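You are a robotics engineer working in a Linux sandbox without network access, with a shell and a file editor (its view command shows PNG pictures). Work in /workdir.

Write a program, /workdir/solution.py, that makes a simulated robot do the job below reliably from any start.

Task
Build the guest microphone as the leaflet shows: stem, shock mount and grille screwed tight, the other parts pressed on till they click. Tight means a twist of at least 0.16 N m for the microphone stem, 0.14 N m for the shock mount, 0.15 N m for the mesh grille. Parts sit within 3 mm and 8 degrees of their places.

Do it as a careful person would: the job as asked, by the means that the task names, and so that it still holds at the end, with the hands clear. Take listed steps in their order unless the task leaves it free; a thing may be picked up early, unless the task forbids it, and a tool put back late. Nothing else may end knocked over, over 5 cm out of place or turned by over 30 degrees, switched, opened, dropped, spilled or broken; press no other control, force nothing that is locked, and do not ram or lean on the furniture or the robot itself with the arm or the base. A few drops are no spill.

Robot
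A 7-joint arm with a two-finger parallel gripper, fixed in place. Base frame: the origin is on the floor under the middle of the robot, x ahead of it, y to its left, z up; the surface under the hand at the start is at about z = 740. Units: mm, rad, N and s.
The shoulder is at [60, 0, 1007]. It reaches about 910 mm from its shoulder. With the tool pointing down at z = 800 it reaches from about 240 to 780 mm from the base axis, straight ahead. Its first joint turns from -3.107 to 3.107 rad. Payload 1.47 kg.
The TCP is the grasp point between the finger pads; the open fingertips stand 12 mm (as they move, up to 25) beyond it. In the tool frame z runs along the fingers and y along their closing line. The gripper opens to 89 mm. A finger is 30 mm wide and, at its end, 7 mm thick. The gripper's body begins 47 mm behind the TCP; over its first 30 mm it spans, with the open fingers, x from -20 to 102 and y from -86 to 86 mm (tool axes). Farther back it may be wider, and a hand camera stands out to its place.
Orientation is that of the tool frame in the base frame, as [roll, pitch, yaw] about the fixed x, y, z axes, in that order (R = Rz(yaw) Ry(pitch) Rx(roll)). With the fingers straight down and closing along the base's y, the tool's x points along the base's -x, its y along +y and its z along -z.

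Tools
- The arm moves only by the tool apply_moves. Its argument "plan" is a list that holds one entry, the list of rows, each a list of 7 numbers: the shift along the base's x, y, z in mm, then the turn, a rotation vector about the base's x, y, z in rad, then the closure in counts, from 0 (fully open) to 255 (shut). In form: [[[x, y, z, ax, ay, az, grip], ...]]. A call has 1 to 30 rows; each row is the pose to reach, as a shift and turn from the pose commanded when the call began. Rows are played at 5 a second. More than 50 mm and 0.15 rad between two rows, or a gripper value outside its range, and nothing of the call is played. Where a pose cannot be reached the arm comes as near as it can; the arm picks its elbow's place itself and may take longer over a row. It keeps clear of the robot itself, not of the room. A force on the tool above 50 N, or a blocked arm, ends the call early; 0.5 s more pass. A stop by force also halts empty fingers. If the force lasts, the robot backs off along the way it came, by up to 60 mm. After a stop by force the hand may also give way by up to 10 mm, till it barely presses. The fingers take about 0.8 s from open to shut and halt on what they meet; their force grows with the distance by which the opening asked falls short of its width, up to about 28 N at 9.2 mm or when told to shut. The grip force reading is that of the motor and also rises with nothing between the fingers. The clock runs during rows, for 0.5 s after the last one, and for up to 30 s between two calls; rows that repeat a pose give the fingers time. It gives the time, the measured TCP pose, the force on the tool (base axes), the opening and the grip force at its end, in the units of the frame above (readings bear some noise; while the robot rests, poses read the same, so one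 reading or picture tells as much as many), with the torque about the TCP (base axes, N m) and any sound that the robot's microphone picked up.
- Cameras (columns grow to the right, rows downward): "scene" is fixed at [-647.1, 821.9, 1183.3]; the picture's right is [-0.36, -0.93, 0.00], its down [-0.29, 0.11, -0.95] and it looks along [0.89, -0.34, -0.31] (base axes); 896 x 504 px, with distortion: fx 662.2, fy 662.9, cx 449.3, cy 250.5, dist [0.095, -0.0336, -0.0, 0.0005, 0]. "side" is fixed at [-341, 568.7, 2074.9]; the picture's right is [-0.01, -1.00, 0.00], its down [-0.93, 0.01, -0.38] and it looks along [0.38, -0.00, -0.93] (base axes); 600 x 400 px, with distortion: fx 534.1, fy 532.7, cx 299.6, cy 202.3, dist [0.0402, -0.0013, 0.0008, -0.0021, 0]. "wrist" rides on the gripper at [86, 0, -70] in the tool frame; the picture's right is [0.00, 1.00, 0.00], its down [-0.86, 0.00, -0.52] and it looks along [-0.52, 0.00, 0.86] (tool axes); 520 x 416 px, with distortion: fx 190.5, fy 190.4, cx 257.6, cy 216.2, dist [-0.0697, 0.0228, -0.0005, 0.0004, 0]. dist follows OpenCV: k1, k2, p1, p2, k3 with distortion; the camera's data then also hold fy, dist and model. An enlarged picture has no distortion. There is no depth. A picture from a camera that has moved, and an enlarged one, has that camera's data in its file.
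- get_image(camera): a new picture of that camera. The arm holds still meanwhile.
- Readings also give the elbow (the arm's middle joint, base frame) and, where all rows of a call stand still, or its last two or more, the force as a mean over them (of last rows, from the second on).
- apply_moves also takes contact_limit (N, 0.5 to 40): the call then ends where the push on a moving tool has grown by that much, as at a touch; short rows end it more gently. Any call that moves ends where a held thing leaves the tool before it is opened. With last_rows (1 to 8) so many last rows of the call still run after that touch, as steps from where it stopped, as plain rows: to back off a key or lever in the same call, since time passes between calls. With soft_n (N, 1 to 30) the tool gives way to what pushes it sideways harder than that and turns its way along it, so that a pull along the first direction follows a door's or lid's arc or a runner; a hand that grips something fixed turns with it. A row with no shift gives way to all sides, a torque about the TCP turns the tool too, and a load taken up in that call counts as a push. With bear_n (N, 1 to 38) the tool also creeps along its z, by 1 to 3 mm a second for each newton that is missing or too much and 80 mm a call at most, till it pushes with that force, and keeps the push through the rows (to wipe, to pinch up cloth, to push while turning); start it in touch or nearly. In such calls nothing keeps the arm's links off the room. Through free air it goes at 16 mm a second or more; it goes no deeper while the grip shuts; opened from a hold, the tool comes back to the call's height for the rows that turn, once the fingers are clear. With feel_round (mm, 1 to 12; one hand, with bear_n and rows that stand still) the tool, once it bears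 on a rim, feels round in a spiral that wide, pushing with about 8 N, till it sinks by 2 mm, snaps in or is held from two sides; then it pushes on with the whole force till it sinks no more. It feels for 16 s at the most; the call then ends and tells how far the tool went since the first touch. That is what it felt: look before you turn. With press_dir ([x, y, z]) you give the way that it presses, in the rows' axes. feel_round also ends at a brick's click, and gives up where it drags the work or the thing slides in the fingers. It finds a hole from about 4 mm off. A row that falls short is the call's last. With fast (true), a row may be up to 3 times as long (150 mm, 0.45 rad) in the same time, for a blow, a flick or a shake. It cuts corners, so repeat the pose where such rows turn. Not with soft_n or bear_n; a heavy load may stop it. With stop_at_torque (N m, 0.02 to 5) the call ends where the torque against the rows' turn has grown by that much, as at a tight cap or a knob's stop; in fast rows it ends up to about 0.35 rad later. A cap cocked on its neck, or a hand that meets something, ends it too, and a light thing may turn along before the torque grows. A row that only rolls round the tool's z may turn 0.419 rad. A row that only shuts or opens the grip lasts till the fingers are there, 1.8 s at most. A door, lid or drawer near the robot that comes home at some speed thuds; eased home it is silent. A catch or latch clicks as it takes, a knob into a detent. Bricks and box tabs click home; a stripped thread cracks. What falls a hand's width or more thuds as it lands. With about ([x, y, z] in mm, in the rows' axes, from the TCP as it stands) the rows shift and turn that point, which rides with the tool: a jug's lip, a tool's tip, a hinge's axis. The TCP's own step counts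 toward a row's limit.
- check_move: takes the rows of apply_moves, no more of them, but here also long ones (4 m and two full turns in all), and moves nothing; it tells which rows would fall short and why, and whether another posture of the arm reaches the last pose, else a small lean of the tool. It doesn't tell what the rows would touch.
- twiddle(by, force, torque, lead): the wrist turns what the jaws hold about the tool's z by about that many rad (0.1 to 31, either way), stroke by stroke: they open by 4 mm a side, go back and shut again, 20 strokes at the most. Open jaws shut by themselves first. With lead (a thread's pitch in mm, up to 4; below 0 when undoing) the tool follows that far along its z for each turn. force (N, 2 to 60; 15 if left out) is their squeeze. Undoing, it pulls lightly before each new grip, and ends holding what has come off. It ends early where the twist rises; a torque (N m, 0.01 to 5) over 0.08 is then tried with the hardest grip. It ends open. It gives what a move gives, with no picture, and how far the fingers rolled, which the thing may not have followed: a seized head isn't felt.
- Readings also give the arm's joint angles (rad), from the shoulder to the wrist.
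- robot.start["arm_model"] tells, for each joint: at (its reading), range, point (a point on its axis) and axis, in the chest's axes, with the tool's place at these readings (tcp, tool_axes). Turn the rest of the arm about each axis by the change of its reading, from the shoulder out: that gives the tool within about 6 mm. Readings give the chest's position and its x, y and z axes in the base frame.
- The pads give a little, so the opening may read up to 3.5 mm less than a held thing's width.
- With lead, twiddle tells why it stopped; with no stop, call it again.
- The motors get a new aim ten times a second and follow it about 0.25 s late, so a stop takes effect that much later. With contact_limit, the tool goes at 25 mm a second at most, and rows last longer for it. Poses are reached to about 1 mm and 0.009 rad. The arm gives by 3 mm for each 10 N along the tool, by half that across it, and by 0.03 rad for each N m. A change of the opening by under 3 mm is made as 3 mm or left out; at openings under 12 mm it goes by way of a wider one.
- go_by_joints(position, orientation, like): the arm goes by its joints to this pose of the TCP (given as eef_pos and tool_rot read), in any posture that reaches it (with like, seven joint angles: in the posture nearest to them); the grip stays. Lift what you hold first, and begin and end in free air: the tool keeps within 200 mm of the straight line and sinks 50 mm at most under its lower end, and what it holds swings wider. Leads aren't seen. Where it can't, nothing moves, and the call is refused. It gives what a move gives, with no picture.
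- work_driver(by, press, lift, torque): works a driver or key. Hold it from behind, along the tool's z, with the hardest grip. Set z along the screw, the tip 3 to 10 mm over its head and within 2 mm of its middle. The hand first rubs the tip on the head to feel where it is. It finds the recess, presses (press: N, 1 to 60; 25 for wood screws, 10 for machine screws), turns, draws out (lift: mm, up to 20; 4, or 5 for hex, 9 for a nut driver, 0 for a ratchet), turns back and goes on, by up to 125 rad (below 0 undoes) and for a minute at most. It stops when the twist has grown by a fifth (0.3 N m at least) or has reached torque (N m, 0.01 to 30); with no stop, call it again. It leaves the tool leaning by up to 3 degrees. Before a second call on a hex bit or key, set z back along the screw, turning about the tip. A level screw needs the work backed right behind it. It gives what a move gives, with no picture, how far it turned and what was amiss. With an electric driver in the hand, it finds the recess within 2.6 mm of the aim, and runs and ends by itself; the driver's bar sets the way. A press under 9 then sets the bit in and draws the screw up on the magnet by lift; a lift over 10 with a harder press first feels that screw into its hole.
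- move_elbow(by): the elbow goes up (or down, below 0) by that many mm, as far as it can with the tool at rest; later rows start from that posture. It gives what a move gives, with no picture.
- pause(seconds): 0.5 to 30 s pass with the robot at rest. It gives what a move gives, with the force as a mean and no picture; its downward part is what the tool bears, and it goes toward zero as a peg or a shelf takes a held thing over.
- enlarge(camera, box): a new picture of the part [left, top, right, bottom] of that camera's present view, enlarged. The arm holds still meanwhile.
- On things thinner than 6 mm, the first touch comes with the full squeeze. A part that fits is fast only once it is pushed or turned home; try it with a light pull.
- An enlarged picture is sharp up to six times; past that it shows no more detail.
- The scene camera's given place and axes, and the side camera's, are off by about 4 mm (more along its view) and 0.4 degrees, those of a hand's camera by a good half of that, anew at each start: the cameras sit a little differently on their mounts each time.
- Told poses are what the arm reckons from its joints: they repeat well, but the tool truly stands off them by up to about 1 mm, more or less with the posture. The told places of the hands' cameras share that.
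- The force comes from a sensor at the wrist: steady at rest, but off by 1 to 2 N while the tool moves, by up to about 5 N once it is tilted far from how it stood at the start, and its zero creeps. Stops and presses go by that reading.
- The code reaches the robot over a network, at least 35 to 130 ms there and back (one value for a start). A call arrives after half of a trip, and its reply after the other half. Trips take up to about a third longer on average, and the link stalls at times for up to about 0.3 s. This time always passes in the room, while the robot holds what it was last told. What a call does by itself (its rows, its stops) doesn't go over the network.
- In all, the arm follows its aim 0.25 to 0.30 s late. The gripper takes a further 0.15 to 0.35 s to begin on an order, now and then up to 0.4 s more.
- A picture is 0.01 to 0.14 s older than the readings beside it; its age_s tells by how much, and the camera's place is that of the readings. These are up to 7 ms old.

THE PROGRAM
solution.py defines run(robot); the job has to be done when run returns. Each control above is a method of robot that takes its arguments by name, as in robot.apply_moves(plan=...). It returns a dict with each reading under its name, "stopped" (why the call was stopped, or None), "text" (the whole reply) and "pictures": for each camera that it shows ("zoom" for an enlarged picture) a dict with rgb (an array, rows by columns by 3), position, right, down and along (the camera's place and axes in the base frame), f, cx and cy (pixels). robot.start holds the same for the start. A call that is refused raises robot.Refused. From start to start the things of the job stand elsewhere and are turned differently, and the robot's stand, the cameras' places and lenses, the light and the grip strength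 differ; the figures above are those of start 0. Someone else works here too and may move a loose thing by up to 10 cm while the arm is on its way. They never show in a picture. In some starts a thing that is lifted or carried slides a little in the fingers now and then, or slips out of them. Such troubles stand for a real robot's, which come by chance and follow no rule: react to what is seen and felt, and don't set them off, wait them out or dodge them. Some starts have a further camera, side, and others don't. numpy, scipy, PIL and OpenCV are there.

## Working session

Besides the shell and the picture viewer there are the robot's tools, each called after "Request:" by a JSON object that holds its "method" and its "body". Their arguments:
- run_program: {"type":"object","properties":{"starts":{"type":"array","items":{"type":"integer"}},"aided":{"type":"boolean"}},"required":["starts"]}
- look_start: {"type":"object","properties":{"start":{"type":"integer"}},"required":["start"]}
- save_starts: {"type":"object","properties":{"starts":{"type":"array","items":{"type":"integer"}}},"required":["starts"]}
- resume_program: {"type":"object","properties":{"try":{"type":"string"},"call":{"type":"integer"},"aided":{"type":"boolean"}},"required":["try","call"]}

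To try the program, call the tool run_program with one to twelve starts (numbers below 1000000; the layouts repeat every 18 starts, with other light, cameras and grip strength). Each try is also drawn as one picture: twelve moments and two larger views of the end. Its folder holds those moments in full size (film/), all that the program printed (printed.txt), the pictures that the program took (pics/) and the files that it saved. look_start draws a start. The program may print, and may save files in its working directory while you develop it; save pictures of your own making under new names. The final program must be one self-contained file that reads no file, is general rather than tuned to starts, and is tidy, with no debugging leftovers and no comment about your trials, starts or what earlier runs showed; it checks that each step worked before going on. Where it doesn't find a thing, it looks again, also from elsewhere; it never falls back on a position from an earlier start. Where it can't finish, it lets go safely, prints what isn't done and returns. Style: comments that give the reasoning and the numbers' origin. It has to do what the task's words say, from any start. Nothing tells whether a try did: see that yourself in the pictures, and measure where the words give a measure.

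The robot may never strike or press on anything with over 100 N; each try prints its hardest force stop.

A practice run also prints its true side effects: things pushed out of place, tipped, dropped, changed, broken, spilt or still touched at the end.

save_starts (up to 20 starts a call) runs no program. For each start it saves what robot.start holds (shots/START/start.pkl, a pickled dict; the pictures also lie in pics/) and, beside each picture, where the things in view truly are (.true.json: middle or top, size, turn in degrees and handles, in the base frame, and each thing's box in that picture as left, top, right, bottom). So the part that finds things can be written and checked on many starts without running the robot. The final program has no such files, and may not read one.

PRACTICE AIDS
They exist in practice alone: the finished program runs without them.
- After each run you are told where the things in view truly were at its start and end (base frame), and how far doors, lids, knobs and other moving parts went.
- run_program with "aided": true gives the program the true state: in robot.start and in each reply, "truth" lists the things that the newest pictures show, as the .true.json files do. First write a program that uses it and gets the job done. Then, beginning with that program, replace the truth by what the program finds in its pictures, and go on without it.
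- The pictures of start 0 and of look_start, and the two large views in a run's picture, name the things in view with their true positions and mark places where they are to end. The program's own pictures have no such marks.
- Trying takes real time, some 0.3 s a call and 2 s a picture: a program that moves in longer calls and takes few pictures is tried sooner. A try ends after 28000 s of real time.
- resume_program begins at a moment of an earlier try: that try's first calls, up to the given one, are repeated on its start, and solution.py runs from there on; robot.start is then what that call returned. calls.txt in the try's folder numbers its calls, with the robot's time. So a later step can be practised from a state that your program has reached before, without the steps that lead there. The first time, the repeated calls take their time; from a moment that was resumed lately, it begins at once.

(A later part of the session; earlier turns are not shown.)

```bash
cd /workdir && cat src/b_things.py src/c_arm.py | cut -c1-110
```

```text
# ----------------------------------------------------------------------------------------------
# Shapes: one description serves to see a thing and to keep clear of it
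# ----------------------------------------------------------------------------------------------

BOARD, WOOD, STEEL, BLACK, GREY, WHITE, BLUE, GOLD, ORANGE, CAVITY = range(10)


class Loft:
    """A rectangular core (none, for a round thing), swept up z with a changing radius round it.

    The profile lists (radius, height, colour of the surface that ends there), from the middle of
    the underside to the middle of the top. A hole is drawn as a dark disc over its mouth.
    """

    def __init__(self, profile, core=(0, 0), at=(0, 0, 0), turn=(0, 0, 0)):
        self.frame, self.core = pose(at, turn), np.array(core, float)
        self.corners = np.array([(0, profile[0][1])] + [corner[:2] for corner in profile], float)
        self.colours = [corner[2] for corner in profile]
        self.inner, self.outward = self._ring()
        along = unit(np.diff(self.corners, axis=0))
        self.normals = [self.outward * rise - UP * spread for spread, rise in along]

    def moved(self, shift):
        other = copy(self)
        other.frame = shifted(self.frame, shift)
        return other

    def _ring(self):
        """Points round the core, and the outward direction at each."""
        inner, angles = [], []
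        signs = np.array([[1, 1], [-1, 1], [-1, -1], [1, -1], [1, 1]])
        for quarter, (here, onward) in enumerate(zip(signs * self.core, signs[1:] * self.core)):
            side = np.linspace(here, onward, int(length(onward - here) / 2) + 1)[1:]
            inner += [here] * 17 + list(side)
            angles += list(quarter + np.arange(17) / 16) + [quarter + 1] * len(side)
        angles, flat = np.array(angles) * np.pi / 2, np.zeros(len(angles))
        return np.c_[inner, flat], np.c_[np.cos(angles), np.sin(angles), flat]

    def _rim(self, index):
        radius, height = self.corners[index]
        return self.inner * (radius > 0) + self.outward * radius + UP * height

    def _rows(self, band, spacing):
        low, high = self._rim(band), self._rim(band + 1)
        return [low + (high - low) * t for t in midpoints(length(high - low).max(), spacing)]

    @staticmethod
    def _thinned(row, spacing):
        along = np.append(0, np.cumsum(length(np.diff(row, axis=0))))
        return np.searchsorted(along, midpoints(along[-1], spacing) * along[-1])

    def _placed(self, points, directions, *numbers):
        columns = [carry(self.frame, points)] + [d @ self.frame[:3, :3].T for d in directions]
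        return np.column_stack(columns + [np.broadcast_to(n, len(points)) for n in numbers])

    def spots(self, spacing):
        """Surface samples as rows of point, normal, colour and area."""
        for band, colour in enumerate(self.colours):
            rows = self._rows(band, spacing)
            width = length(self._rim(band + 1) - self._rim(band)).mean() / len(rows)
            for row in rows:
                keep = self._thinned(row, spacing)
                area = width * length(np.diff(row, axis=0)).sum() / len(keep)
                yield self._placed(row[keep], [self.normals[band][keep]], colour, area)

    def edges(self, spacing):
        """Edge samples as rows of point, tangent, the two faces' normals, and whether the edge
        shows as a line when it is not on the outline."""
        for index in range(1, len(self.colours)):
            rim, below, above = self._rim(index), self.normals[index - 1], self.normals[index]
            keep = self._thinned(rim, min(spacing, 0.35 * (self.corners[index, 0] + self.core[0])))
            marked = self.colours[index - 1] != self.colours[index] or below[0] @ above[0] < 0.3
            tangents = np.cross(UP, self.outward[keep])
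            yield self._placed(rim[keep], [tangents, below[keep], above[keep]], marked)
        for band, normals in enumerate(self.normals):
            if self.corners[band + 1, 1] - self.corners[band, 1] > 2.5:  # a wall can be an outline
                bends = length(np.roll(normals, -1, axis=0) - normals) > 1e-6
                tangents = unit(self._rim(band + 1) - self._rim(band))[bends]
                faces = [normals[bends], np.roll(normals, -1, axis=0)[bends]]
                for row in self._rows(band, spacing):
                    yield self._placed(row[bends], [tangents, *faces], False)

    def distance(self, points):
        """Distance from the solid, below zero inside it."""
        local = carry(inv(self.frame), points)
        beyond = np.abs(local[:, :2]) - self.core
        radial = length(np.maximum(beyond, 0)) + np.minimum(beyond.max(1), 0)
        least = np.full(len(points), np.inf)
        for (r0, z0), (r1, z1) in zip(self.corners, self.corners[1:]):
            if z1 > z0:
                height = np.clip(local[:, 2], z0, z1)
                aside = radial - np.interp(height, (z0, z1), (r0, r1))
                over = local[:, 2] - height
                least = np.minimum(least, np.where(over, np.hypot(aside.clip(0), over), aside))
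        return least


def block(size, colour, top=None, **placing):
    """A box that stands on its origin."""
    profile = [(0.2, 0, colour), (0.2, size[2], colour), (0, size[2], top or colour)]
    return Loft(profile, core=np.array(size[:2]) / 2 - 0.2, **placing)


def farthest_out(points):
    """The points that stand out in some direction; they span the outline from any side."""
    directions = np.random.default_rng(0).normal(size=(400, 3))
    return np.unique(points[np.argmax(directions @ points.T, axis=1)], axis=0)


class Shape:
    def __init__(self, *lofts, spacing=2.5, weave=0.0):
        self.lofts = lofts
        self.weave = weave  # the pitch of a wire mesh on it
        spots = np.concatenate([row for loft in lofts for row in loft.spots(spacing)])
        outside = spots[:, :3] + 0.3 * spots[:, 3:6]  # leave out what another piece covers
        spots = spots[np.min([loft.distance(outside) for loft in lofts], axis=0) > 0]
        # 300 spots, drawn by area, are enough to score a pose by its colours.
        draw = np.random.default_rng(0).choice(len(spots), 300, p=spots[:, 7] / spots[:, 7].sum())
        self.spots, self.normals = spots[draw, :3], spots[draw, 3:6]
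        self.colours = spots[draw, 6].astype(int)
        edges = [np.concatenate(list(loft.edges(spacing))) for loft in lofts]
        self.hulls = [farthest_out(rows[:, :3]) for rows in edges]
        edges = np.concatenate(edges)
        self.edges, self.tangents, self.before, self.after = np.split(edges[:, :12], 4, axis=1)
        self.marked = edges[:, 12] > 0
        self.centre = (self.edges.min(0) + self.edges.max(0)) / 2
        self.radius = length(self.edges - self.centre).max()
        self.extremes = farthest_out(self.edges)

    def distance(self, frame, points, horizon):
        """Distance of points from the shape; beyond the horizon, from the ball round it."""
        local = carry(inv(frame), points.reshape(-1, 3))
        least = length(local - self.centre) - self.radius
        near = least < horizon
        least[near] = np.min([loft.distance(local[near]) for loft in self.lofts], axis=0)
        return least.reshape(points.shape[:-1])


# ----------------------------------------------------------------------------------------------
# The things. Sizes in mm are measured from close pictures.
# ----------------------------------------------------------------------------------------------

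TABLE_Z = 740.0
BOARD_Z = 746.0
BOARD_SIZE = np.array([580.0, 260.0])
STUD_AT = np.array([28.0, 0.0, 0.0])  # on the foot
SOCKET_AT = np.array([-48.0, 0.0, 0.0])

BOARD_SHAPE = Shape(block((*BOARD_SIZE, BOARD_Z - TABLE_Z), BOARD), spacing=8)
HOLDER_SHAPE = Shape(block((32, 40, 16), GREY))
LEAFLET_SHAPE = Shape(block((420, 306, 1), WHITE, at=(0, 76.5, 132.5), turn=EX * np.pi / 3),
                      spacing=8)
FOOT_SHAPE = Shape(
    Loft([(24, 0, BLACK), (26, 4, BLACK), (26, 15, BLACK), (25, 18, BLACK), (0, 18, GREY)],
         core=(54, 26)),
    block((18, 26, 16), BLACK, top=WHITE, at=SOCKET_AT + UP * 18),
    block((4.7, 12.8, 0.05), WHITE, top=BLACK, at=SOCKET_AT + UP * 34),
    Loft([(3.75, 18, STEEL), (3.75, 28, STEEL), (3, 29, STEEL), (0, 29, WHITE)], at=STUD_AT))
STEM_SHAPE = Shape(Loft([
    (15, 0, STEEL), (15, 19.5, STEEL), (8, 19.5, STEEL), (8, 56, STEEL), (11, 56, STEEL),
    (11, 60, STEEL), (3.75, 60, STEEL), (3.75, 70, STEEL), (0, 70, STEEL)]))
MOUNT_SHAPE = Shape(Loft([
    (15, 0, BLACK), (15, 14, BLACK), (29, 14, BLACK), (29, 43, BLACK), (28, 44, BLACK),
    (23, 44, GREY), (0, 44, BLACK)]))
BODY_SHAPE = Shape(Loft([
    (19, 0, BLUE), (21, 2, BLUE), (21, 34, BLUE), (21, 36, STEEL), (21, 71, BLUE), (21, 80, STEEL),
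    (17.5, 80, BLUE), (17.5, 87, STEEL), (3.5, 87, STEEL), (3.5, 95, GOLD), (0, 95, GOLD)]))
CAPSULE_SHAPE = Shape(Loft([
    (4, 0, BLACK), (11, 0, GOLD), (11.5, 0.5, GOLD), (11.5, 21, GOLD), (10.5, 22, GOLD),
    (9, 22, GOLD), (0, 22, WHITE)]), spacing=1.8)
GRILLE_SHAPE = Shape(Loft([
    (18, 0, BLACK), (21, 0, STEEL), (21, 10.5, STEEL), (21.5, 39, GREY), (19.5, 45, STEEL),
    (0, 46, WHITE)]), weave=3.2)
FOAM_SHAPE = Shape(Loft([
    (22, 0, CAVITY), (26.7, 0, ORANGE), (28.7, 2, ORANGE), (28.7, 45, ORANGE), (28, 50, ORANGE),
    (25.7, 54.5, ORANGE), (19, 57.3, ORANGE), (0, 58, ORANGE)]))
SCREEN_SHAPE = Shape(
    block((4, 12, 16), STEEL),
    block((12.5, 16, 26.5), BLACK, at=UP * 16),
    Loft([(2.75, 42.5, STEEL), (2.75, 142, STEEL), (0, 142, STEEL)]),
    Loft([(35, -4, GREY), (39, -4, BLACK), (40, -3, BLACK), (40, 3, BLACK), (39, 4, BLACK),
          (35, 4, BLACK), (0, 4, GREY)], at=UP * 182, turn=EY * np.pi / 2))


def stances(shape, *turns):
    """The shape turned in these ways, with its middle at the origin."""
    return np.concatenate([np.reshape(turn, (-1, 4, 4)) for turn in turns]) @ pose(-shape.centre)


@dataclass(eq=False)
class Thing:
    name: str
    shape: Shape
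    stances: np.ndarray = None  # the ways in which it may be found resting, in the board's axes
    blob: float = 0.0  # radius of the patch of its colours that it makes from above
    shake: tuple = (4, 4, 3, 0.12, 0.12, 0.12)  # how far off (mm, rad) a guess at its pose may be
    pose: np.ndarray = None  # None while its place is not known

    @property
    def centre(self):
        return carry(self.pose, self.shape.centre[None])[0]


# A way to take a part: the width between the pads, the height on its axis at which they take it,
# the turns about that axis (in half turns; at 0 they close along its y), and how far the
# fingertips may reach past that point.
Grip = namedtuple("Grip", "width waist spins reaches", defaults=((0,), (12, 8.5, 5, 2.5)))


@dataclass(eq=False)
class Part(Thing):
    seat: np.ndarray = None  # where the middle of its underside belongs, on the foot
    entry: float = 0.0  # how far over that it first meets what it goes on
    rest: float = 0.0  # how far over it the part comes to rest, till it is screwed or pressed
    grips: tuple = ()  # the first is the usual one, the others are for when it lies awkwardly
    round: bool = True
    twist: float = 0.0  # that makes it tight (N m); none for a part that clicks
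    lead: float = 0.0  # of its thread
    crown: float = 0.0  # the height of the face on which fingertips can press it
    pin: float = 0.0  # the room that they leave between them there
    squeeze: float = 0.0  # the opening that holds it; shut for all but the soft foam


def round_part(name, shape, blob, seat, **facts):
    """A part that may stand, lean over an edge of the board, stand on its head or lie."""
    quarters, sixteenths = turned(UP, full_circle(4)), turned(UP, full_circle(16))
    turns = (np.eye(4), quarters @ turned(EY, 0.25), turned(EY, np.pi),
             sixteenths @ turned(EY, np.pi / 2))
    return Part(name, shape, stances(shape, *turns), blob, seat=STUD_AT + UP * seat, **facts)


def make_parts():
    """The parts in the leaflet's order. Pads reach 12 mm past the waist, which leaves the
    fingertips 4 mm or more short of what the part goes on."""
    return [
        round_part("microphone stem", STEM_SHAPE, 18, seat=18, entry=11, rest=4.5,
                   grips=(Grip(30, 16), Grip(16, 38)), twist=0.16, lead=1.25),
        round_part("shock mount", MOUNT_SHAPE, 29, seat=78, entry=10, rest=4.5,
                   grips=(Grip(58, 24),), twist=0.14, lead=1.25),
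        round_part("microphone body", BODY_SHAPE, 28, seat=96, entry=26, rest=2,
                   grips=(Grip(42, 58), Grip(42, 40), Grip(42, 20)), crown=87, pin=16),
        round_part("microphone capsule", CAPSULE_SHAPE, 12, seat=183, entry=8, rest=3,
                   grips=(Grip(23, 16),), crown=22),
        round_part("mesh grille", GRILLE_SHAPE, 21, seat=176, entry=29, rest=3.5,
                   grips=(Grip(43, 26),), twist=0.15, lead=1.0),
        # It is held well below its dome, which a squeeze would drive out of the fingers.
        round_part("foam cover", FOAM_SHAPE, 29, seat=178.5, entry=43.5, rest=2,
                   grips=(Grip(58, 33),), crown=58, squeeze=50),
        # It is taken by the faces of its disc or, if it has fallen flat, by the sides of its plug.
        Part("pop screen", SCREEN_SHAPE, stances(SCREEN_SHAPE, turned(UP, full_circle(24)[:12])),
             18, (4, 4, 0.5, 0.01, 0.01, 0.15), seat=SOCKET_AT + UP * 18.5, entry=15.5, rest=3,
             grips=(Grip(8, 206, (0.5, -0.5)), Grip(17, 31, (0, 1), (4, 1, -2))), round=False,
             crown=222),
    ]


CELL = 4.0  # of the maps from above, which cover all that the arm can reach
MAP_CORNER = np.array([-900.0, -900.0])
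MAP = np.pad(grid(*[np.arange(480) * CELL] * 2) + MAP_CORNER, [(0, 0), (0, 1)]).reshape(480, 480, 3)
CLUTTER_Z = TABLE_Z + 110  # unknown things count as this high; a heap of cloth is about 90


class Room:
    """Where things are believed to be."""

    def __init__(self):
        self.board = Thing("work board", BOARD_SHAPE)
        self.foot = Thing("microphone foot", FOOT_SHAPE)
        self.leaflet = Thing("leaflet", LEAFLET_SHAPE,
                             stances(LEAFLET_SHAPE, turned(UP, np.linspace(-0.6, 0.6, 11))), 0,
                             (15, 15, 0, 0, 0, 0.08))
        self.holder = Thing("pop screen's holder", HOLDER_SHAPE)
        # Lying flat, it is placed by the patch that its plug makes, and turned to suit the disc.
        flat = turned(UP, full_circle(72)) @ turned(EY, np.pi / 2) @ pose(-UP * 26)
        self.fallen_screen = Thing("pop screen", SCREEN_SHAPE, flat, 11,
                                   (2, 2, 2, 0.02, 0.02, 0.02))
        self.parts = make_parts()
        self.built = []  # the parts that are home
        self.clutter = np.full(MAP.shape[:2], 1000.0)  # distance from anything unknown

    def known(self, but=()):
        things = [self.foot, self.leaflet, self.holder, *self.parts]
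        return [thing for thing in things if thing.pose is not None and thing not in but]
< truncated lines 286-393 >
...hest = pose(start["chest position"])
        chest[:3, :3] = np.transpose(start["chest axes"])
        tool = pose(model["tcp"])
        tool[:3, :3] = np.transpose(model["tool_axes"])
        self.tool = chest @ tool
        self.readings = np.array(model["at"])
        self.points = carry(chest, np.array(model["point"]))
        self.axes = unit(np.array(model["axis"]) @ chest[:3, :3].T)
        # Plans stay off the stops, the stretched elbow and the straight wrist (sixth joint at
        # zero), where the wrist would flip.
        self.low, self.high = (np.array(model["range"]) + [0.08, -0.08]).T
        self.low[3], self.low[5] = 0.45, 0.25

    def forward(self, joints):
        """Tool poses, and a point and the direction of each joint's axis."""
        frame = np.tile(np.eye(4), (len(joints), 1, 1))
        points, axes = [], []
        for point, axis, change in zip(self.points, self.axes, (joints - self.readings).T):
            points.append(carry(frame, point[None])[:, 0])
            axes.append(frame[:, :3, :3] @ axis)
            frame = frame @ pose(point) @ turned(axis, change) @ pose(-point)
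        return frame @ self.tool, np.stack(points, axis=1), np.stack(axes, axis=1)

    def follow(self, tools, seed):
        """Joint angles near the seed for each tool pose (damped least squares), and which fit."""
        joints = np.array(np.broadcast_to(seed, (len(tools), 7)))
        joints[:, 0] += joints[:, 2]
        joints[:, 2] = 0
        scale = np.array([1 / 300] * 3 + [1] * 3)  # 300 mm weigh as much as a radian
        active = np.arange(len(tools))
        for _ in range(40):
            reached, points, axes = self.forward(joints[active])
            error = step_between(reached, tools[active]) * scale
            far = length(error) > 5e-4
            if not far.any():
                return joints, np.ones(len(tools), bool)
            levers = np.cross(axes, place_of(reached)[:, None] - points)
            jacobian = (np.concatenate([levers, axes], axis=2) * scale)[far]
            jacobian[:, 2] = 0
            normal = jacobian @ np.swapaxes(jacobian, 1, 2) + 1e-3 * np.eye(7)
            change = np.linalg.solve(normal, jacobian @ error[far, :, None])[..., 0]
            active = active[far]
            joints[active] += change / np.maximum(1, np.abs(change).max(1, keepdims=True) / 0.4)
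        return joints, ~np.isin(np.arange(len(tools)), active)

    def solve(self, tools):
        """Joint angles for each tool pose, and which of them are usable."""
        away = place_of(tools) - 250 * axis_of(tools) - self.points[0]  # shoulder to wrist
        seed = np.tile([0.0, 0.3, 0.0, 1.7, 0.0, 1.2, 0.0], (len(tools), 1))
        seed[:, 0] = np.arctan2(away[:, 1], away[:, 0])
        seed[:, 6] = wrapped(seed[:, 0] - heading_of(tools))
        joints, fits = self.follow(tools, seed)
        joints[:, [0, 4, 6]] = wrapped(joints[:, [0, 4, 6]])
        return joints, fits & np.all((joints > self.low) & (joints < self.high), axis=1)

    def link_centres(self, joints):
        """Centres of balls that hold the forearm, the elbow and the wrist."""
        tools, points, axes = self.forward(joints)
        forearm = [points[:, 5] - axes[:, 4] * back for back in range(0, 350, 57)]
        return np.stack(forearm + [points[:, 3], points[:, 6],
                                   place_of(tools) - 240 * axis_of(tools)], axis=1)


class Arm:
    """Moves the hand through what is known of the room, and keeps the last readings."""

    def __init__(self, robot, room):
        self.robot, self.room = robot, room
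        self.kinematics = Kinematics(robot.start)
        self.asked_opening = FULL_OPENING
        self.held = None  # the part in the fingers
        self.hold = None  # its pose in the tool frame
        self.held_width = 0.0  # of what they were shut on
        self.clicked = False  # since this was last cleared
        self.read(robot.start)

    def read(self, reply):
        self.reply = reply
        turn = Rotation.from_euler("xyz", reply["tool_rot"]).as_rotvec()
        self.tool = pose(reply["eef_pos"], turn)
        self.joints = np.array(reply["joint angles"])
        self.opening = reply["gripper_width"]
        heard = str(reply.get("heard"))  # a push fit snaps going in, and pops coming out
        self.clicked = (self.clicked or "snap" in heard or "click" in heard) and "pop" not in heard
        if self.held:
            self.held.pose = self.tool @ self.hold

    def take_hold(self, part, hold):
        self.held, self.hold = part, hold
        part.pose = self.tool @ hold

    def play(self, steps, **options):
        """Runs rows (shift and turn from here) and tells whether a stop ended them."""
        closure = np.clip(255 * (1 - self.asked_opening / FULL_OPENING), 0, 255)
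        rows = [[*map(float, step), float(closure)] for step in steps]
        try:
            self.read(self.robot.apply_moves(plan=[rows], **options))
        except self.robot.Refused as refusal:
            raise Setback(f"a move was refused ({refusal})") from refusal
        stop = self.reply["stopped"] or ""
        if self.held and self.opening < self.held_width / 2:
            self.held = None
            raise Slipped("it slipped out of the fingers")
        if self.held and "left the tool" in stop:
            raise Slipped("the pads no longer feel it")
        if "robot's body" in stop:
            raise Cramped("the arm came too near the robot's body")
        if "passed its limit" in stop or "blocked" in stop:
            raise Setback("the hand met something")
        return bool(stop)

    def set_opening(self, opening):
        self.asked_opening = min(opening, FULL_OPENING)
        self.play(np.zeros((1, 6)))

    def release(self, gap):
        """Opens the fingers by a gap on each side of what is in them, which may spring back."""
        width = max(self.held_width, self.opening)
        self.held, self.held_width = None, 0.0
        self.set_opening(width + 2 * gap)

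    def bear(self, force, rows, **options):
        """Presses down with a force for so many rows."""
        self.play(np.zeros((rows, 6)), bear_n=force, press_dir=[0, 0, -1], **options)

    def relax(self, force):
        """Takes off such a push. The arm's aim then lies about 0.75 mm a newton deeper than the
        hand; a stop by force on the way up brings the two together again."""
        self.play(np.outer(np.linspace(0.075, 0.75, 10) * force, [0, 0, 1, 0, 0, 0]),
                  contact_limit=force / 2)

    def right_elbow(self, slack):
        """The elbow drifts aside as the hand turns. Past the slack (mm), it is put upright."""
        joints, _ = self.kinematics.follow(self.tool[None], self.joints)
        if length(self.kinematics.forward(joints)[1][0, 3] - self.reply["elbow"]) > slack:
            with suppress(self.robot.Refused):
                self.read(self.robot.move_elbow(by=80))

    def glide(self, *legs):
        """Runs along chains of close poses, easing off at the end of each chain."""
        path, stalls = np.concatenate([self._eased(leg) for leg in legs]), 0
        while len(path):
            if stalls or len(path) > 8:
                self.right_elbow(15 if self.joints[0] > MAST_SIDE - 0.2 else 45)
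            steps = step_between(self.tool, path[:30 if not stalls else 2])
            # Rotation vectors jump at half a turn, so a call ends short of that.
            count = int(np.argmax(np.append(length(steps[:, 3:]) > 2.4, True)))
            try:
                self.play(steps[:count])
            except Cramped:  # go on from there in short calls, with the elbow raised between them
                stalls += 1
                if stalls > 2:
                    raise
                left = step_between(self.tool, path[:count])
                path = path[np.argmin(length(left[:, :3]) + 300 * length(left[:, 3:])):]
                continue
            if length(place_of(self.tool) - place_of(path[count - 1])) > 12:
                raise Setback("the arm fell short of its aim")
            path = path[count:]

    @staticmethod
    def _eased(leg):
        steps = step_between(leg[:-1], leg[1:])
        # A row may go 50 mm and 0.15 rad; the rest is room for the arm's lag.
        cost = np.maximum(length(steps[:, :3]) / 45, length(steps[:, 3:]) / 0.115) + 1e-9
        along = np.append(0, np.cumsum(cost))
        paces = np.array([0.5] + [1.0] * max(0, int(np.ceil(along[-1] - 1.3))) + [0.6, 0.2])
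        marks = np.interp(np.cumsum(paces) / paces.sum() * along[-1], along, np.arange(len(leg)))
        index = np.minimum(marks.astype(int), len(steps) - 1)
        return stepped(leg[index], steps[index] * (marks - index)[:, None])

    def slide(self, target):
        """A straight move."""
        self.glide(np.stack([self.tool, target]))

    def feel(self, target, pace=20.0, force=3.5):
        """A straight move, by pace mm a row, that ends at a touch; tells whether it did.

        The force reads up to 2 N off on the move, so a lighter touch could not be trusted.
        """
        step = step_between(self.tool, target)
        count = int(np.clip(np.ceil(max(length(step[:3]) / pace, length(step[3:]) / 0.1)), 1, 30))
        return self.play(np.outer(np.arange(1, count + 1) / count, step), contact_limit=force)

    def moving_points(self):
        points = hand_points(self.opening)
        if self.held:
            shape = self.held.shape
            points = np.r_[points, carry(self.hold, np.r_[shape.extremes, shape.spots[:100]])]
        return points

    def gaps(self, tools, joints, points, ignore=()):
        """For each pose: the gaps between things and the arm, which carries these points in its
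        tool frame, and the arm's least height over the table."""
        room, ignore = self.room, (*ignore, self.held)
        links, hand = self.kinematics.link_centres(joints), carry(tools, points)
        column = length(hand[..., :2] - self.kinematics.points[0, :2]) - 75  # the arm's own foot
        gaps = np.c_[room.distance(links, ignore, horizon=90) - LINK_RADII,
                     np.minimum(room.distance(hand, ignore), column)]
        return gaps, np.minimum((room.height(links) - LINK_RADII).min(1), room.height(hand).min(1))

    def ranked(self, paths, points, margin, ignore=(), merits=0.0):
        """Of short paths (a stack of stacks of poses), those that the arm can follow with a
        margin to all things. First come those with most air round them and least travel."""
        keep = np.flatnonzero(self.room.height(carry(paths, points)).min(axis=(1, 2)) > 1.5)
        if len(keep):
            joints, usable = self.kinematics.solve(paths[keep].reshape(-1, 4, 4))
            usable = usable.reshape(len(keep), -1).all(1)
            keep, joints = keep[usable], joints.reshape(len(keep), -1, 7)[usable]
        if not len(keep):
            return paths[keep]
        tools = paths[keep].reshape(-1, 4, 4)
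        gaps, heights = self.gaps(tools, joints.reshape(-1, 7), points, ignore)
        gaps, heights = gaps.reshape(len(keep), -1), heights.reshape(len(keep), -1)
        free = (gaps.min(1) > margin) & (heights.min(1) > 1.5)
        cost = (np.sqrt(((30 - gaps).clip(0) ** 2).sum(1)) / 10
                + 2 * length(joints[:, 0] - self.joints)
                + 10 * (np.abs(joints[..., 6]).max(1) - 2.4).clip(0)  # the last joint near its stop
                + 60 * (joints[..., 0].max(1) - MAST_SIDE).clip(0)
                - np.broadcast_to(merits, len(paths))[keep])
        return paths[keep[free][np.argsort(cost[free])]]

    def climb(self, tool, joints, points, inward):
        """The way up from a pose, perhaps sloping towards the robot, as far as it is in reach
        and has 12 mm of air (or, less a little, as much as at its foot). Gives poses and joints."""
        slope = UP + inward * unit((self.kinematics.points[0] - place_of(tool)) * (1, 1, 0))
        tools = shifted(tool, np.outer(np.arange(0, 460, 10), slope))
        joints, fits = self.kinematics.follow(tools, joints)
        gaps = self.gaps(tools, joints, points)[0].min(1)
        good = fits & (joints[:, 3] > 0.4) & (gaps >= min(12, gaps[0] - 2))
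        count = 1 + np.argmin(np.append(good[1:], False))
        return tools[:count], joints[:count]

    def route(self, target):
        """Legs of the lowest free way to a pose: up, across by the joints, down. Or None."""
        kinematics, points = self.kinematics, self.moving_points()
        ends = (self.tool, self.joints), (target, kinematics.solve(target[None])[0][0])
        lowest = min(self.tool[2, 3], target[2, 3])
        for slopes in product((0, 0.7), repeat=2):
            climbs = [self.climb(*end, points, slope) for end, slope in zip(ends, slopes)]
            for level in lowest + np.arange(0, 400, 30):
                (up, first), (down, last) = (
                    (tools[:count], joints[count - 1]) for tools, joints in climbs
                    for count in [max(1, np.sum(tools[:, 2, 3] < level + 5))])
                middle = np.linspace(first, last, int(np.abs(last - first).max() / 0.03) + 2)
                across = kinematics.forward(middle)[0]
                # Across, the hand keeps 18 mm of air (less only near an end that has less), and
                # stays over the height of loose parts, since one may have been moved unseen.
                gaps, heights = self.gaps(across, middle, points)
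                gaps, way = gaps.min(1), np.abs(middle - first).max(1)
                needed = np.minimum(gaps[0] - 1 + 25 * way, gaps[-1] - 1 + 25 * (way[-1] - way))
                if np.all(gaps >= np.clip(needed, 3, 18)) and heights.min() > 64:
                    across[0], across[-1] = up[-1], down[-1]
                    return [leg for leg in (up, across, down[::-1]) if len(leg) > 1]
        return None

    def allows(self, poses):
        """Asks the robot whether it can follow these poses without meeting itself."""
        rows, turn = [], np.zeros(3)
        for step in step_between(self.tool, poses):  # past half a turn, keep the way round
            ways = step[3:] + np.outer((0, -2 * np.pi), unit(step[3:]))
            turn = ways[np.argmin(length(ways - turn))]
            rows.append([*map(float, step[:3]), *map(float, turn), 0.0])
        try:
            return "fall short" not in self.robot.check_move(plan=[rows])["text"]
        except self.robot.Refused:
            return False

    def go_to_first(self, paths):
        """Goes to the start of the first of these paths to which there is a way; gives that path,
        or None."""
        for path in paths[:8]:
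            legs = self.route(path[0])
            if legs:
                way = np.concatenate(legs)
                if self.allows(np.r_[way[np.linspace(0, len(way) - 1, 16).astype(int)], path]):
                    self.glide(*legs)
                    return path
        return None
```

```bash
cd /workdir && cut -c1-150 runs/078_start315/calls.txt | sed -n '330,480p'
```

```text
330 509.2 s enlarge
331 509.2 s enlarge
332 509.4 s check_move
333 511.4 s apply_moves
334 511.6 s enlarge
335 511.7 s enlarge
336 511.8 s check_move
337 513.8 s apply_moves
338 513.9 s enlarge
339 513.9 s enlarge
340 531.6 s check_move
341 534.6 s apply_moves
342 534.6 s enlarge
343 534.9 s check_move
344 537.6 s apply_moves
345 537.7 s enlarge
346 538.0 s check_move
347 540.1 s apply_moves
348 540.2 s enlarge
349 541.9 s check_move
350 544.1 s apply_moves
351 544.1 s enlarge
352 544.4 s check_move
353 547.1 s apply_moves
354 547.2 s enlarge
355 547.4 s check_move
356 551.4 s apply_moves
357 551.4 s enlarge
358 554.9 s apply_moves
359 555.0 s check_move
360 555.9 s move_elbow
361 561.9 s apply_moves
362 561.9 s enlarge
363 563.2 s apply_moves
364 566.0 s apply_moves
365 567.1 s apply_moves
366 569.1 s apply_moves
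367 571.1 s apply_moves
368 580.0 s apply_moves
369 580.4 s check_move
370 581.3 s move_elbow
371 587.9 s apply_moves
372 588.9 s apply_moves
373 588.9 s enlarge
374 589.0 s enlarge
375 589.4 s enlarge
376 591.6 s apply_moves
377 591.7 s enlarge
378 591.7 s enlarge
379 593.2 s apply_moves
380 594.4 s apply_moves
381 596.7 s apply_moves
382 597.9 s apply_moves
383 599.3 s apply_moves
384 600.7 s apply_moves
385 600.9 s check_move
386 601.8 s move_elbow
387 608.0 s apply_moves
388 608.0 s enlarge
389 611.5 s apply_moves
390 612.8 s apply_moves
391 615.0 s apply_moves
392 616.8 s apply_moves
393 618.0 s apply_moves
394 619.7 s apply_moves
395 621.9 s apply_moves
396 623.8 s apply_moves
397 624.6 s apply_moves
398 625.8 s apply_moves
399 628.0 s apply_moves
400 630.0 s apply_moves
401 630.8 s apply_moves
402 631.9 s apply_moves
403 633.6 s apply_moves
404 635.8 s apply_moves
405 638.2 s apply_moves
406 639.0 s apply_moves
407 640.2 s apply_moves
408 642.4 s apply_moves
409 644.7 s apply_moves
410 645.6 s apply_moves
411 646.8 s apply_moves
412 648.7 s apply_moves
413 651.7 s apply_moves
414 657.7 s apply_moves
415 658.7 s apply_moves
416 659.9 s apply_moves
417 662.0 s apply_moves
418 664.0 s apply_moves
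419 664.8 s apply_moves
420 666.0 s apply_moves
421 667.8 s apply_moves
422 671.6 s apply_moves
423 672.4 s apply_moves
424 673.2 s apply_moves
425 674.0 s apply_moves
426 674.8 s apply_moves
427 676.0 s apply_moves
428 677.3 s apply_moves
429 677.4 s enlarge
430 677.6 s check_move
431 680.0 s apply_moves
432 680.0 s enlarge
433 680.2 s check_move
434 682.2 s apply_moves
435 682.2 s enlarge
436 682.4 s check_move
437 685.2 s apply_moves
438 685.2 s enlarge
439 688.0 s apply_moves
440 688.1 s check_move
441 692.9 s apply_moves
442 696.4 s apply_moves
443 696.5 s enlarge
444 697.7 s apply_moves
445 700.5 s apply_moves
446 701.6 s apply_moves
447 703.6 s apply_moves
448 705.6 s apply_moves
449 707.4 s apply_moves
450 707.7 s check_move
451 713.5 s apply_moves
452 713.5 s enlarge
453 713.5 s enlarge
454 714.2 s enlarge
455 716.5 s apply_moves
456 716.5 s enlarge
457 716.5 s enlarge
458 718.1 s apply_moves
459 719.3 s apply_moves
460 724.0 s apply_moves
461 726.0 s apply_moves
462 728.0 s apply_moves
463 730.0 s apply_moves
464 732.0 s apply_moves
465 734.5 s apply_moves
466 736.7 s apply_moves
467 738.1 s apply_moves
468 738.1 s enlarge
469 738.4 s check_move
470 742.7 s apply_moves
471 742.8 s enlarge
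472 743.0 s check_move
473 745.7 s apply_moves
474 745.8 s enlarge
475 746.0 s check_move
476 750.8 s apply_moves
477 750.8 s enlarge
478 753.1 s apply_moves
479 753.2 s check_move
480 757.4 s apply_moves
```

View /workdir/runs/078_start315/film.png

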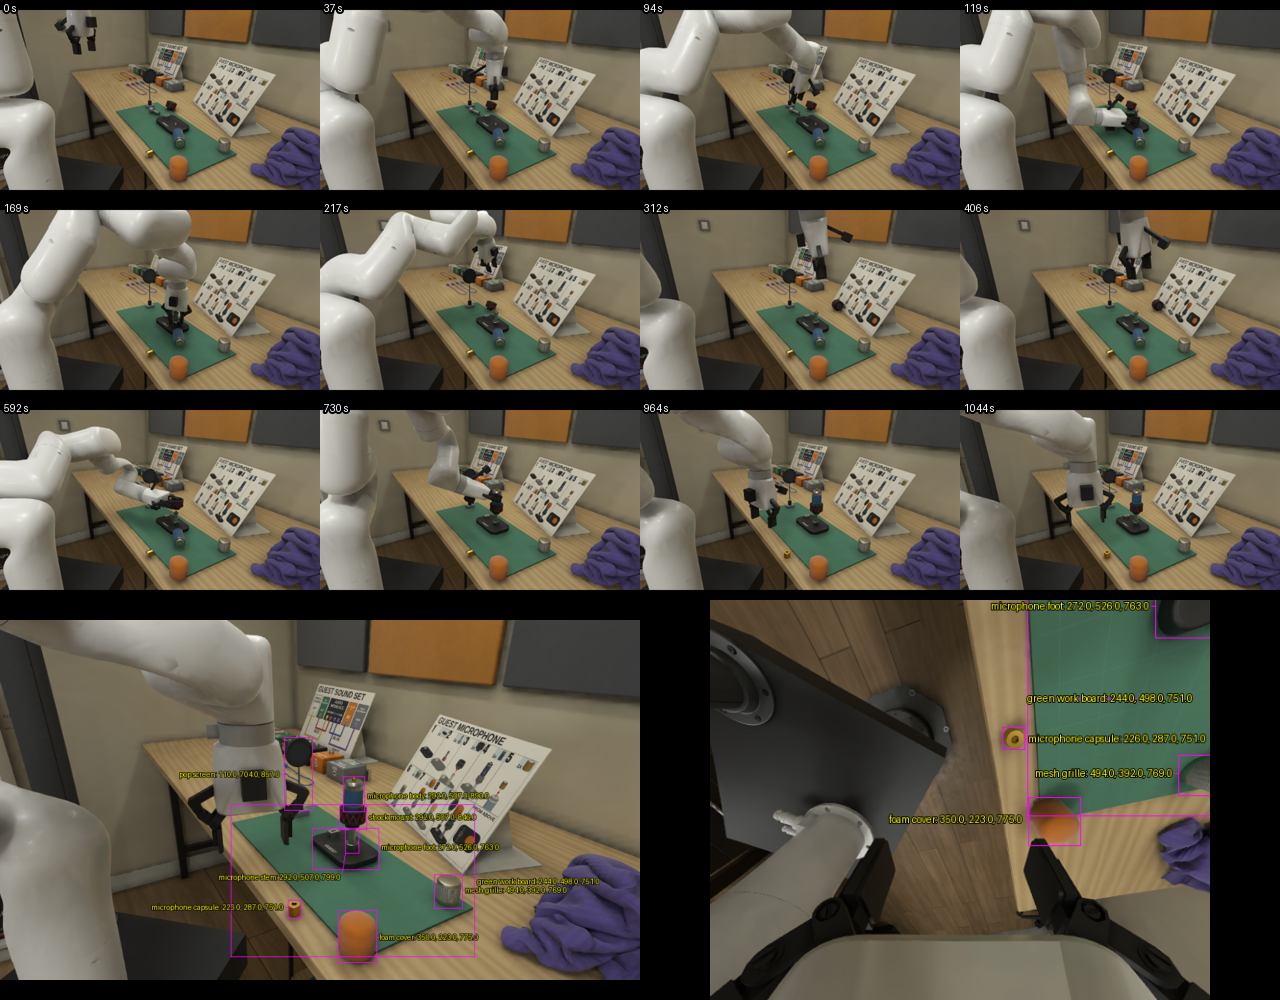

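```bash
cd /workdir && sed -n '275,340p' src/b_things.py; sed -n '1,60p' src/c_arm.py; cat dev.py; ls *.py | tr '\n' ' '
```

```text
        # Lying flat, it is placed by the patch that its plug makes, and turned to suit the disc.
        flat = turned(UP, full_circle(72)) @ turned(EY, np.pi / 2) @ pose(-UP * 26)
        self.fallen_screen = Thing("pop screen", SCREEN_SHAPE, flat, 11,
                                   (2, 2, 2, 0.02, 0.02, 0.02))
        self.parts = make_parts()
        self.built = []  # the parts that are home
        self.clutter = np.full(MAP.shape[:2], 1000.0)  # distance from anything unknown

    def known(self, but=()):
        things = [self.foot, self.leaflet, self.holder, *self.parts]
        return [thing for thing in things if thing.pose is not None and thing not in but]

    def home(self, part):
        return self.foot.pose @ pose(part.seat)

    def near_home(self, part):
        known = part.pose is not None and self.foot.pose is not None
        return known and length((part.centre - place_of(self.home(part)))[:2]) < 30

    def place_foot(self, frame):
        self.foot.pose = frame
        for part in self.built:
            part.pose = None if frame is None else self.home(part)

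    def assembly(self):
        """The foot with all that is built on it, as one thing to look for."""
        shape = Shape(*FOOT_SHAPE.lofts,
                      *[loft.moved(part.seat) for part in self.built for loft in part.shape.lofts])
        return Thing(self.foot.name, shape, stances(shape, turned(UP, full_circle(24))), 55,
                     (10, 10, 0, 0, 0, 0.15))

    def on_board(self, points):
        """Points in the board's frame: x along it, y away from the robot."""
        return carry(inv(self.board.pose), points.reshape(-1, 3)).reshape(points.shape)

    def beyond_board(self, points):
        """How far points lie outside the board's edge; below zero over the board."""
        return (np.abs(self.on_board(points)[..., :2]) - BOARD_SIZE / 2).max(-1)

    def inward(self, point):
        """The level shift that takes a point to at least 70 mm from the board's edges."""
        local, inner = self.on_board(point)[:2], BOARD_SIZE / 2 - 70
        return self.board.pose[:3, :2] @ (local.clip(-inner, inner) - local)

    def height(self, points):
        """Of points over the table or the board."""
        return points[..., 2] - np.where(self.beyond_board(points) < 0, BOARD_Z, TABLE_Z)

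    def settled(self, shape, poses):
        """The poses, raised or lowered till the shape rests on the table or the board."""
        return shifted(poses, -self.height(carry(poses, shape.extremes)).min(-1)[..., None] * UP)

    def distance(self, points, ignore=(), horizon=30):
        """Distance of points from the nearest thing that stands on the table or the board."""
        cells = ((points[..., :2] - MAP_CORNER) / CELL).round().astype(int).clip(0, len(MAP) - 1)
        least = np.hypot(self.clutter[cells[..., 0], cells[..., 1]],
                         (points[..., 2] - CLUTTER_Z).clip(0))
        for thing in self.known(ignore):
            least = np.minimum(least, thing.shape.distance(thing.pose, points, horizon))
        return least


# ----------------------------------------------------------------------------------------------
# The arm
# ----------------------------------------------------------------------------------------------

FULL_OPENING = 89.0
FINGER_HALF_WIDTH = 15.0
HAND_DOWN = turned(EY, np.pi)  # fingers down; the camera is on the -x side and looks along +x
SAFE_Z = 1040.0  # TCP height at which the fingertips pass 10 mm or more over the leaflet


def tip_reach(opening):
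    """How far the fingertips stand beyond the TCP: 12 mm open, 25 shut, on 55 mm links."""
    return np.sqrt(55.0 ** 2 - (opening / 2 - 9.0) ** 2) - 30.0


def box_points(x, y, z, spacing):
    """Points on the faces of a box with the given ranges."""
    axes = [np.linspace(a, b, int(np.ceil(abs(b - a) / spacing)) + 1) for a, b in (x, y, z)]
    points = grid(*axes)
    return points[np.any((points == points.min(0)) | (points == points.max(0)), axis=1)]


def gripper_pieces(opening):
    """The gripper's outside in the tool frame, from the data sheet and from pictures of it."""
    tip, pad = tip_reach(opening), opening / 2
    width = (-FINGER_HALF_WIDTH, FINGER_HALF_WIDTH)
    finger = np.concatenate([box_points(width, (pad, pad + 7), (tip - 16, tip), 8),
                             grid([-5, 5], [pad + 14], [tip - 20, tip - 9]),  # a rib on its back
                             box_points(width, (pad, pad + 14), (tip - 60, tip - 28), 16)])
    knuckle = box_points((-12, 12), (pad + 14, 57 + opening / 3), (-90, tip - 60), 24)
    palm = box_points((-25, 25), (-52, 52), (-75, -47), 26)
    return [finger, finger * [1, -1, 1], knuckle, knuckle * [1, -1, 1], palm]


def hand_points(opening):
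    return np.concatenate([
        *gripper_pieces(opening),
        box_points((-38, 38), (-52, 52), (-150, -95), 28),  # housing
        box_points((-58, -38), (-16, 16), (-119, -80), 20),  # the box on its back
        box_points((-38, 38), (-58, 58), (-200, -170), 39),  # flange and its plug
        box_points((72, 104), (-17, 17), (-102, -60), 17),  # camera
        box_points((50, 80), (-15, 15), (-135, -115), 30),  # its bracket
    ])


LINK_RADII = np.array([55.0] * 7 + [60, 55, 48])
# A mast stands on the robot at about (-105, 170). The upper arm meets it with the first joint at
# 1.85, and turns of the hand can add 0.3 to what is planned.
MAST_SIDE = 1.55


class Kinematics:
    """The arm's joints, for many poses at once, with the elbow upright (third joint at zero)."""

    def __init__(self, start):
        model = start["arm_model"]
        chest = pose(start["chest position"])
        chest[:3, :3] = np.transpose(start["chest axes"])
import glob,time,pickle
exec(''.join(open(f).read() for f in sorted(glob.glob('/workdir/'+__import__('os').environ.get('SRC','src')+'/[a-z]_*.py'))))
from data import load
from mont import mont
np.set_printoptions(precision=2,suppress=True,linewidth=170)
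def draw(view,rgb,things,others=(),scale=1):
    im=cv2.resize((255*(rgb[:,:,::-1]/255)**0.75).astype(np.uint8),None,fx=scale,fy=scale,interpolation=cv2.INTER_CUBIC)
    for t in things:
        if t.pose is None: continue
        c=visible_edges(t,view,others)
        for u in (view.pixels(carry(t.pose,t.shape.edges[c]))+0.5)*scale-0.5:
            if np.abs(u).max()<5000: cv2.circle(im,tuple((u*8).round().astype(int)),6,(0,0,255),-1,cv2.LINE_AA,3)
    return im
SH={'microphone stem':STEM_SHAPE,'shock mount':MOUNT_SHAPE,'microphone body':BODY_SHAPE,'microphone capsule':CAPSULE_SHAPE,'mesh grille':GRILLE_SHAPE,'foam cover':FOAM_SHAPE,'pop screen':SCREEN_SHAPE,'microphone foot':FOOT_SHAPE}
collect.py data.py dev.py dims.py dims2.py e1.py ed.py final_bak12.py final_bak13.py harness.py lay.py lib0.py meas.py mont.py showdata.py solution.py spinfix.py summ.py survey.py t1.py t10.py t11.py t12.py t13.py t14.py t15.py t16.py t17.py t18.py t19.py t2.py t20.py t21.py t22.py t23.py t24.py t25.py t26.py t27.py t28.py t29.py t3.py t30.py t31.py t32.py t33.py t34.py t35.py t36.py t37.py t38.py t39.py t4.py t40.py t41.py t42.py t43.py t44.py t45.py t46.py t47.py t48.py t49.py t5.py t50.py t51.py t52.py t53.py t54.py t6.py t7.py t8.py t9.py x1.py x2.py x3.py x4.py x5.py 
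```

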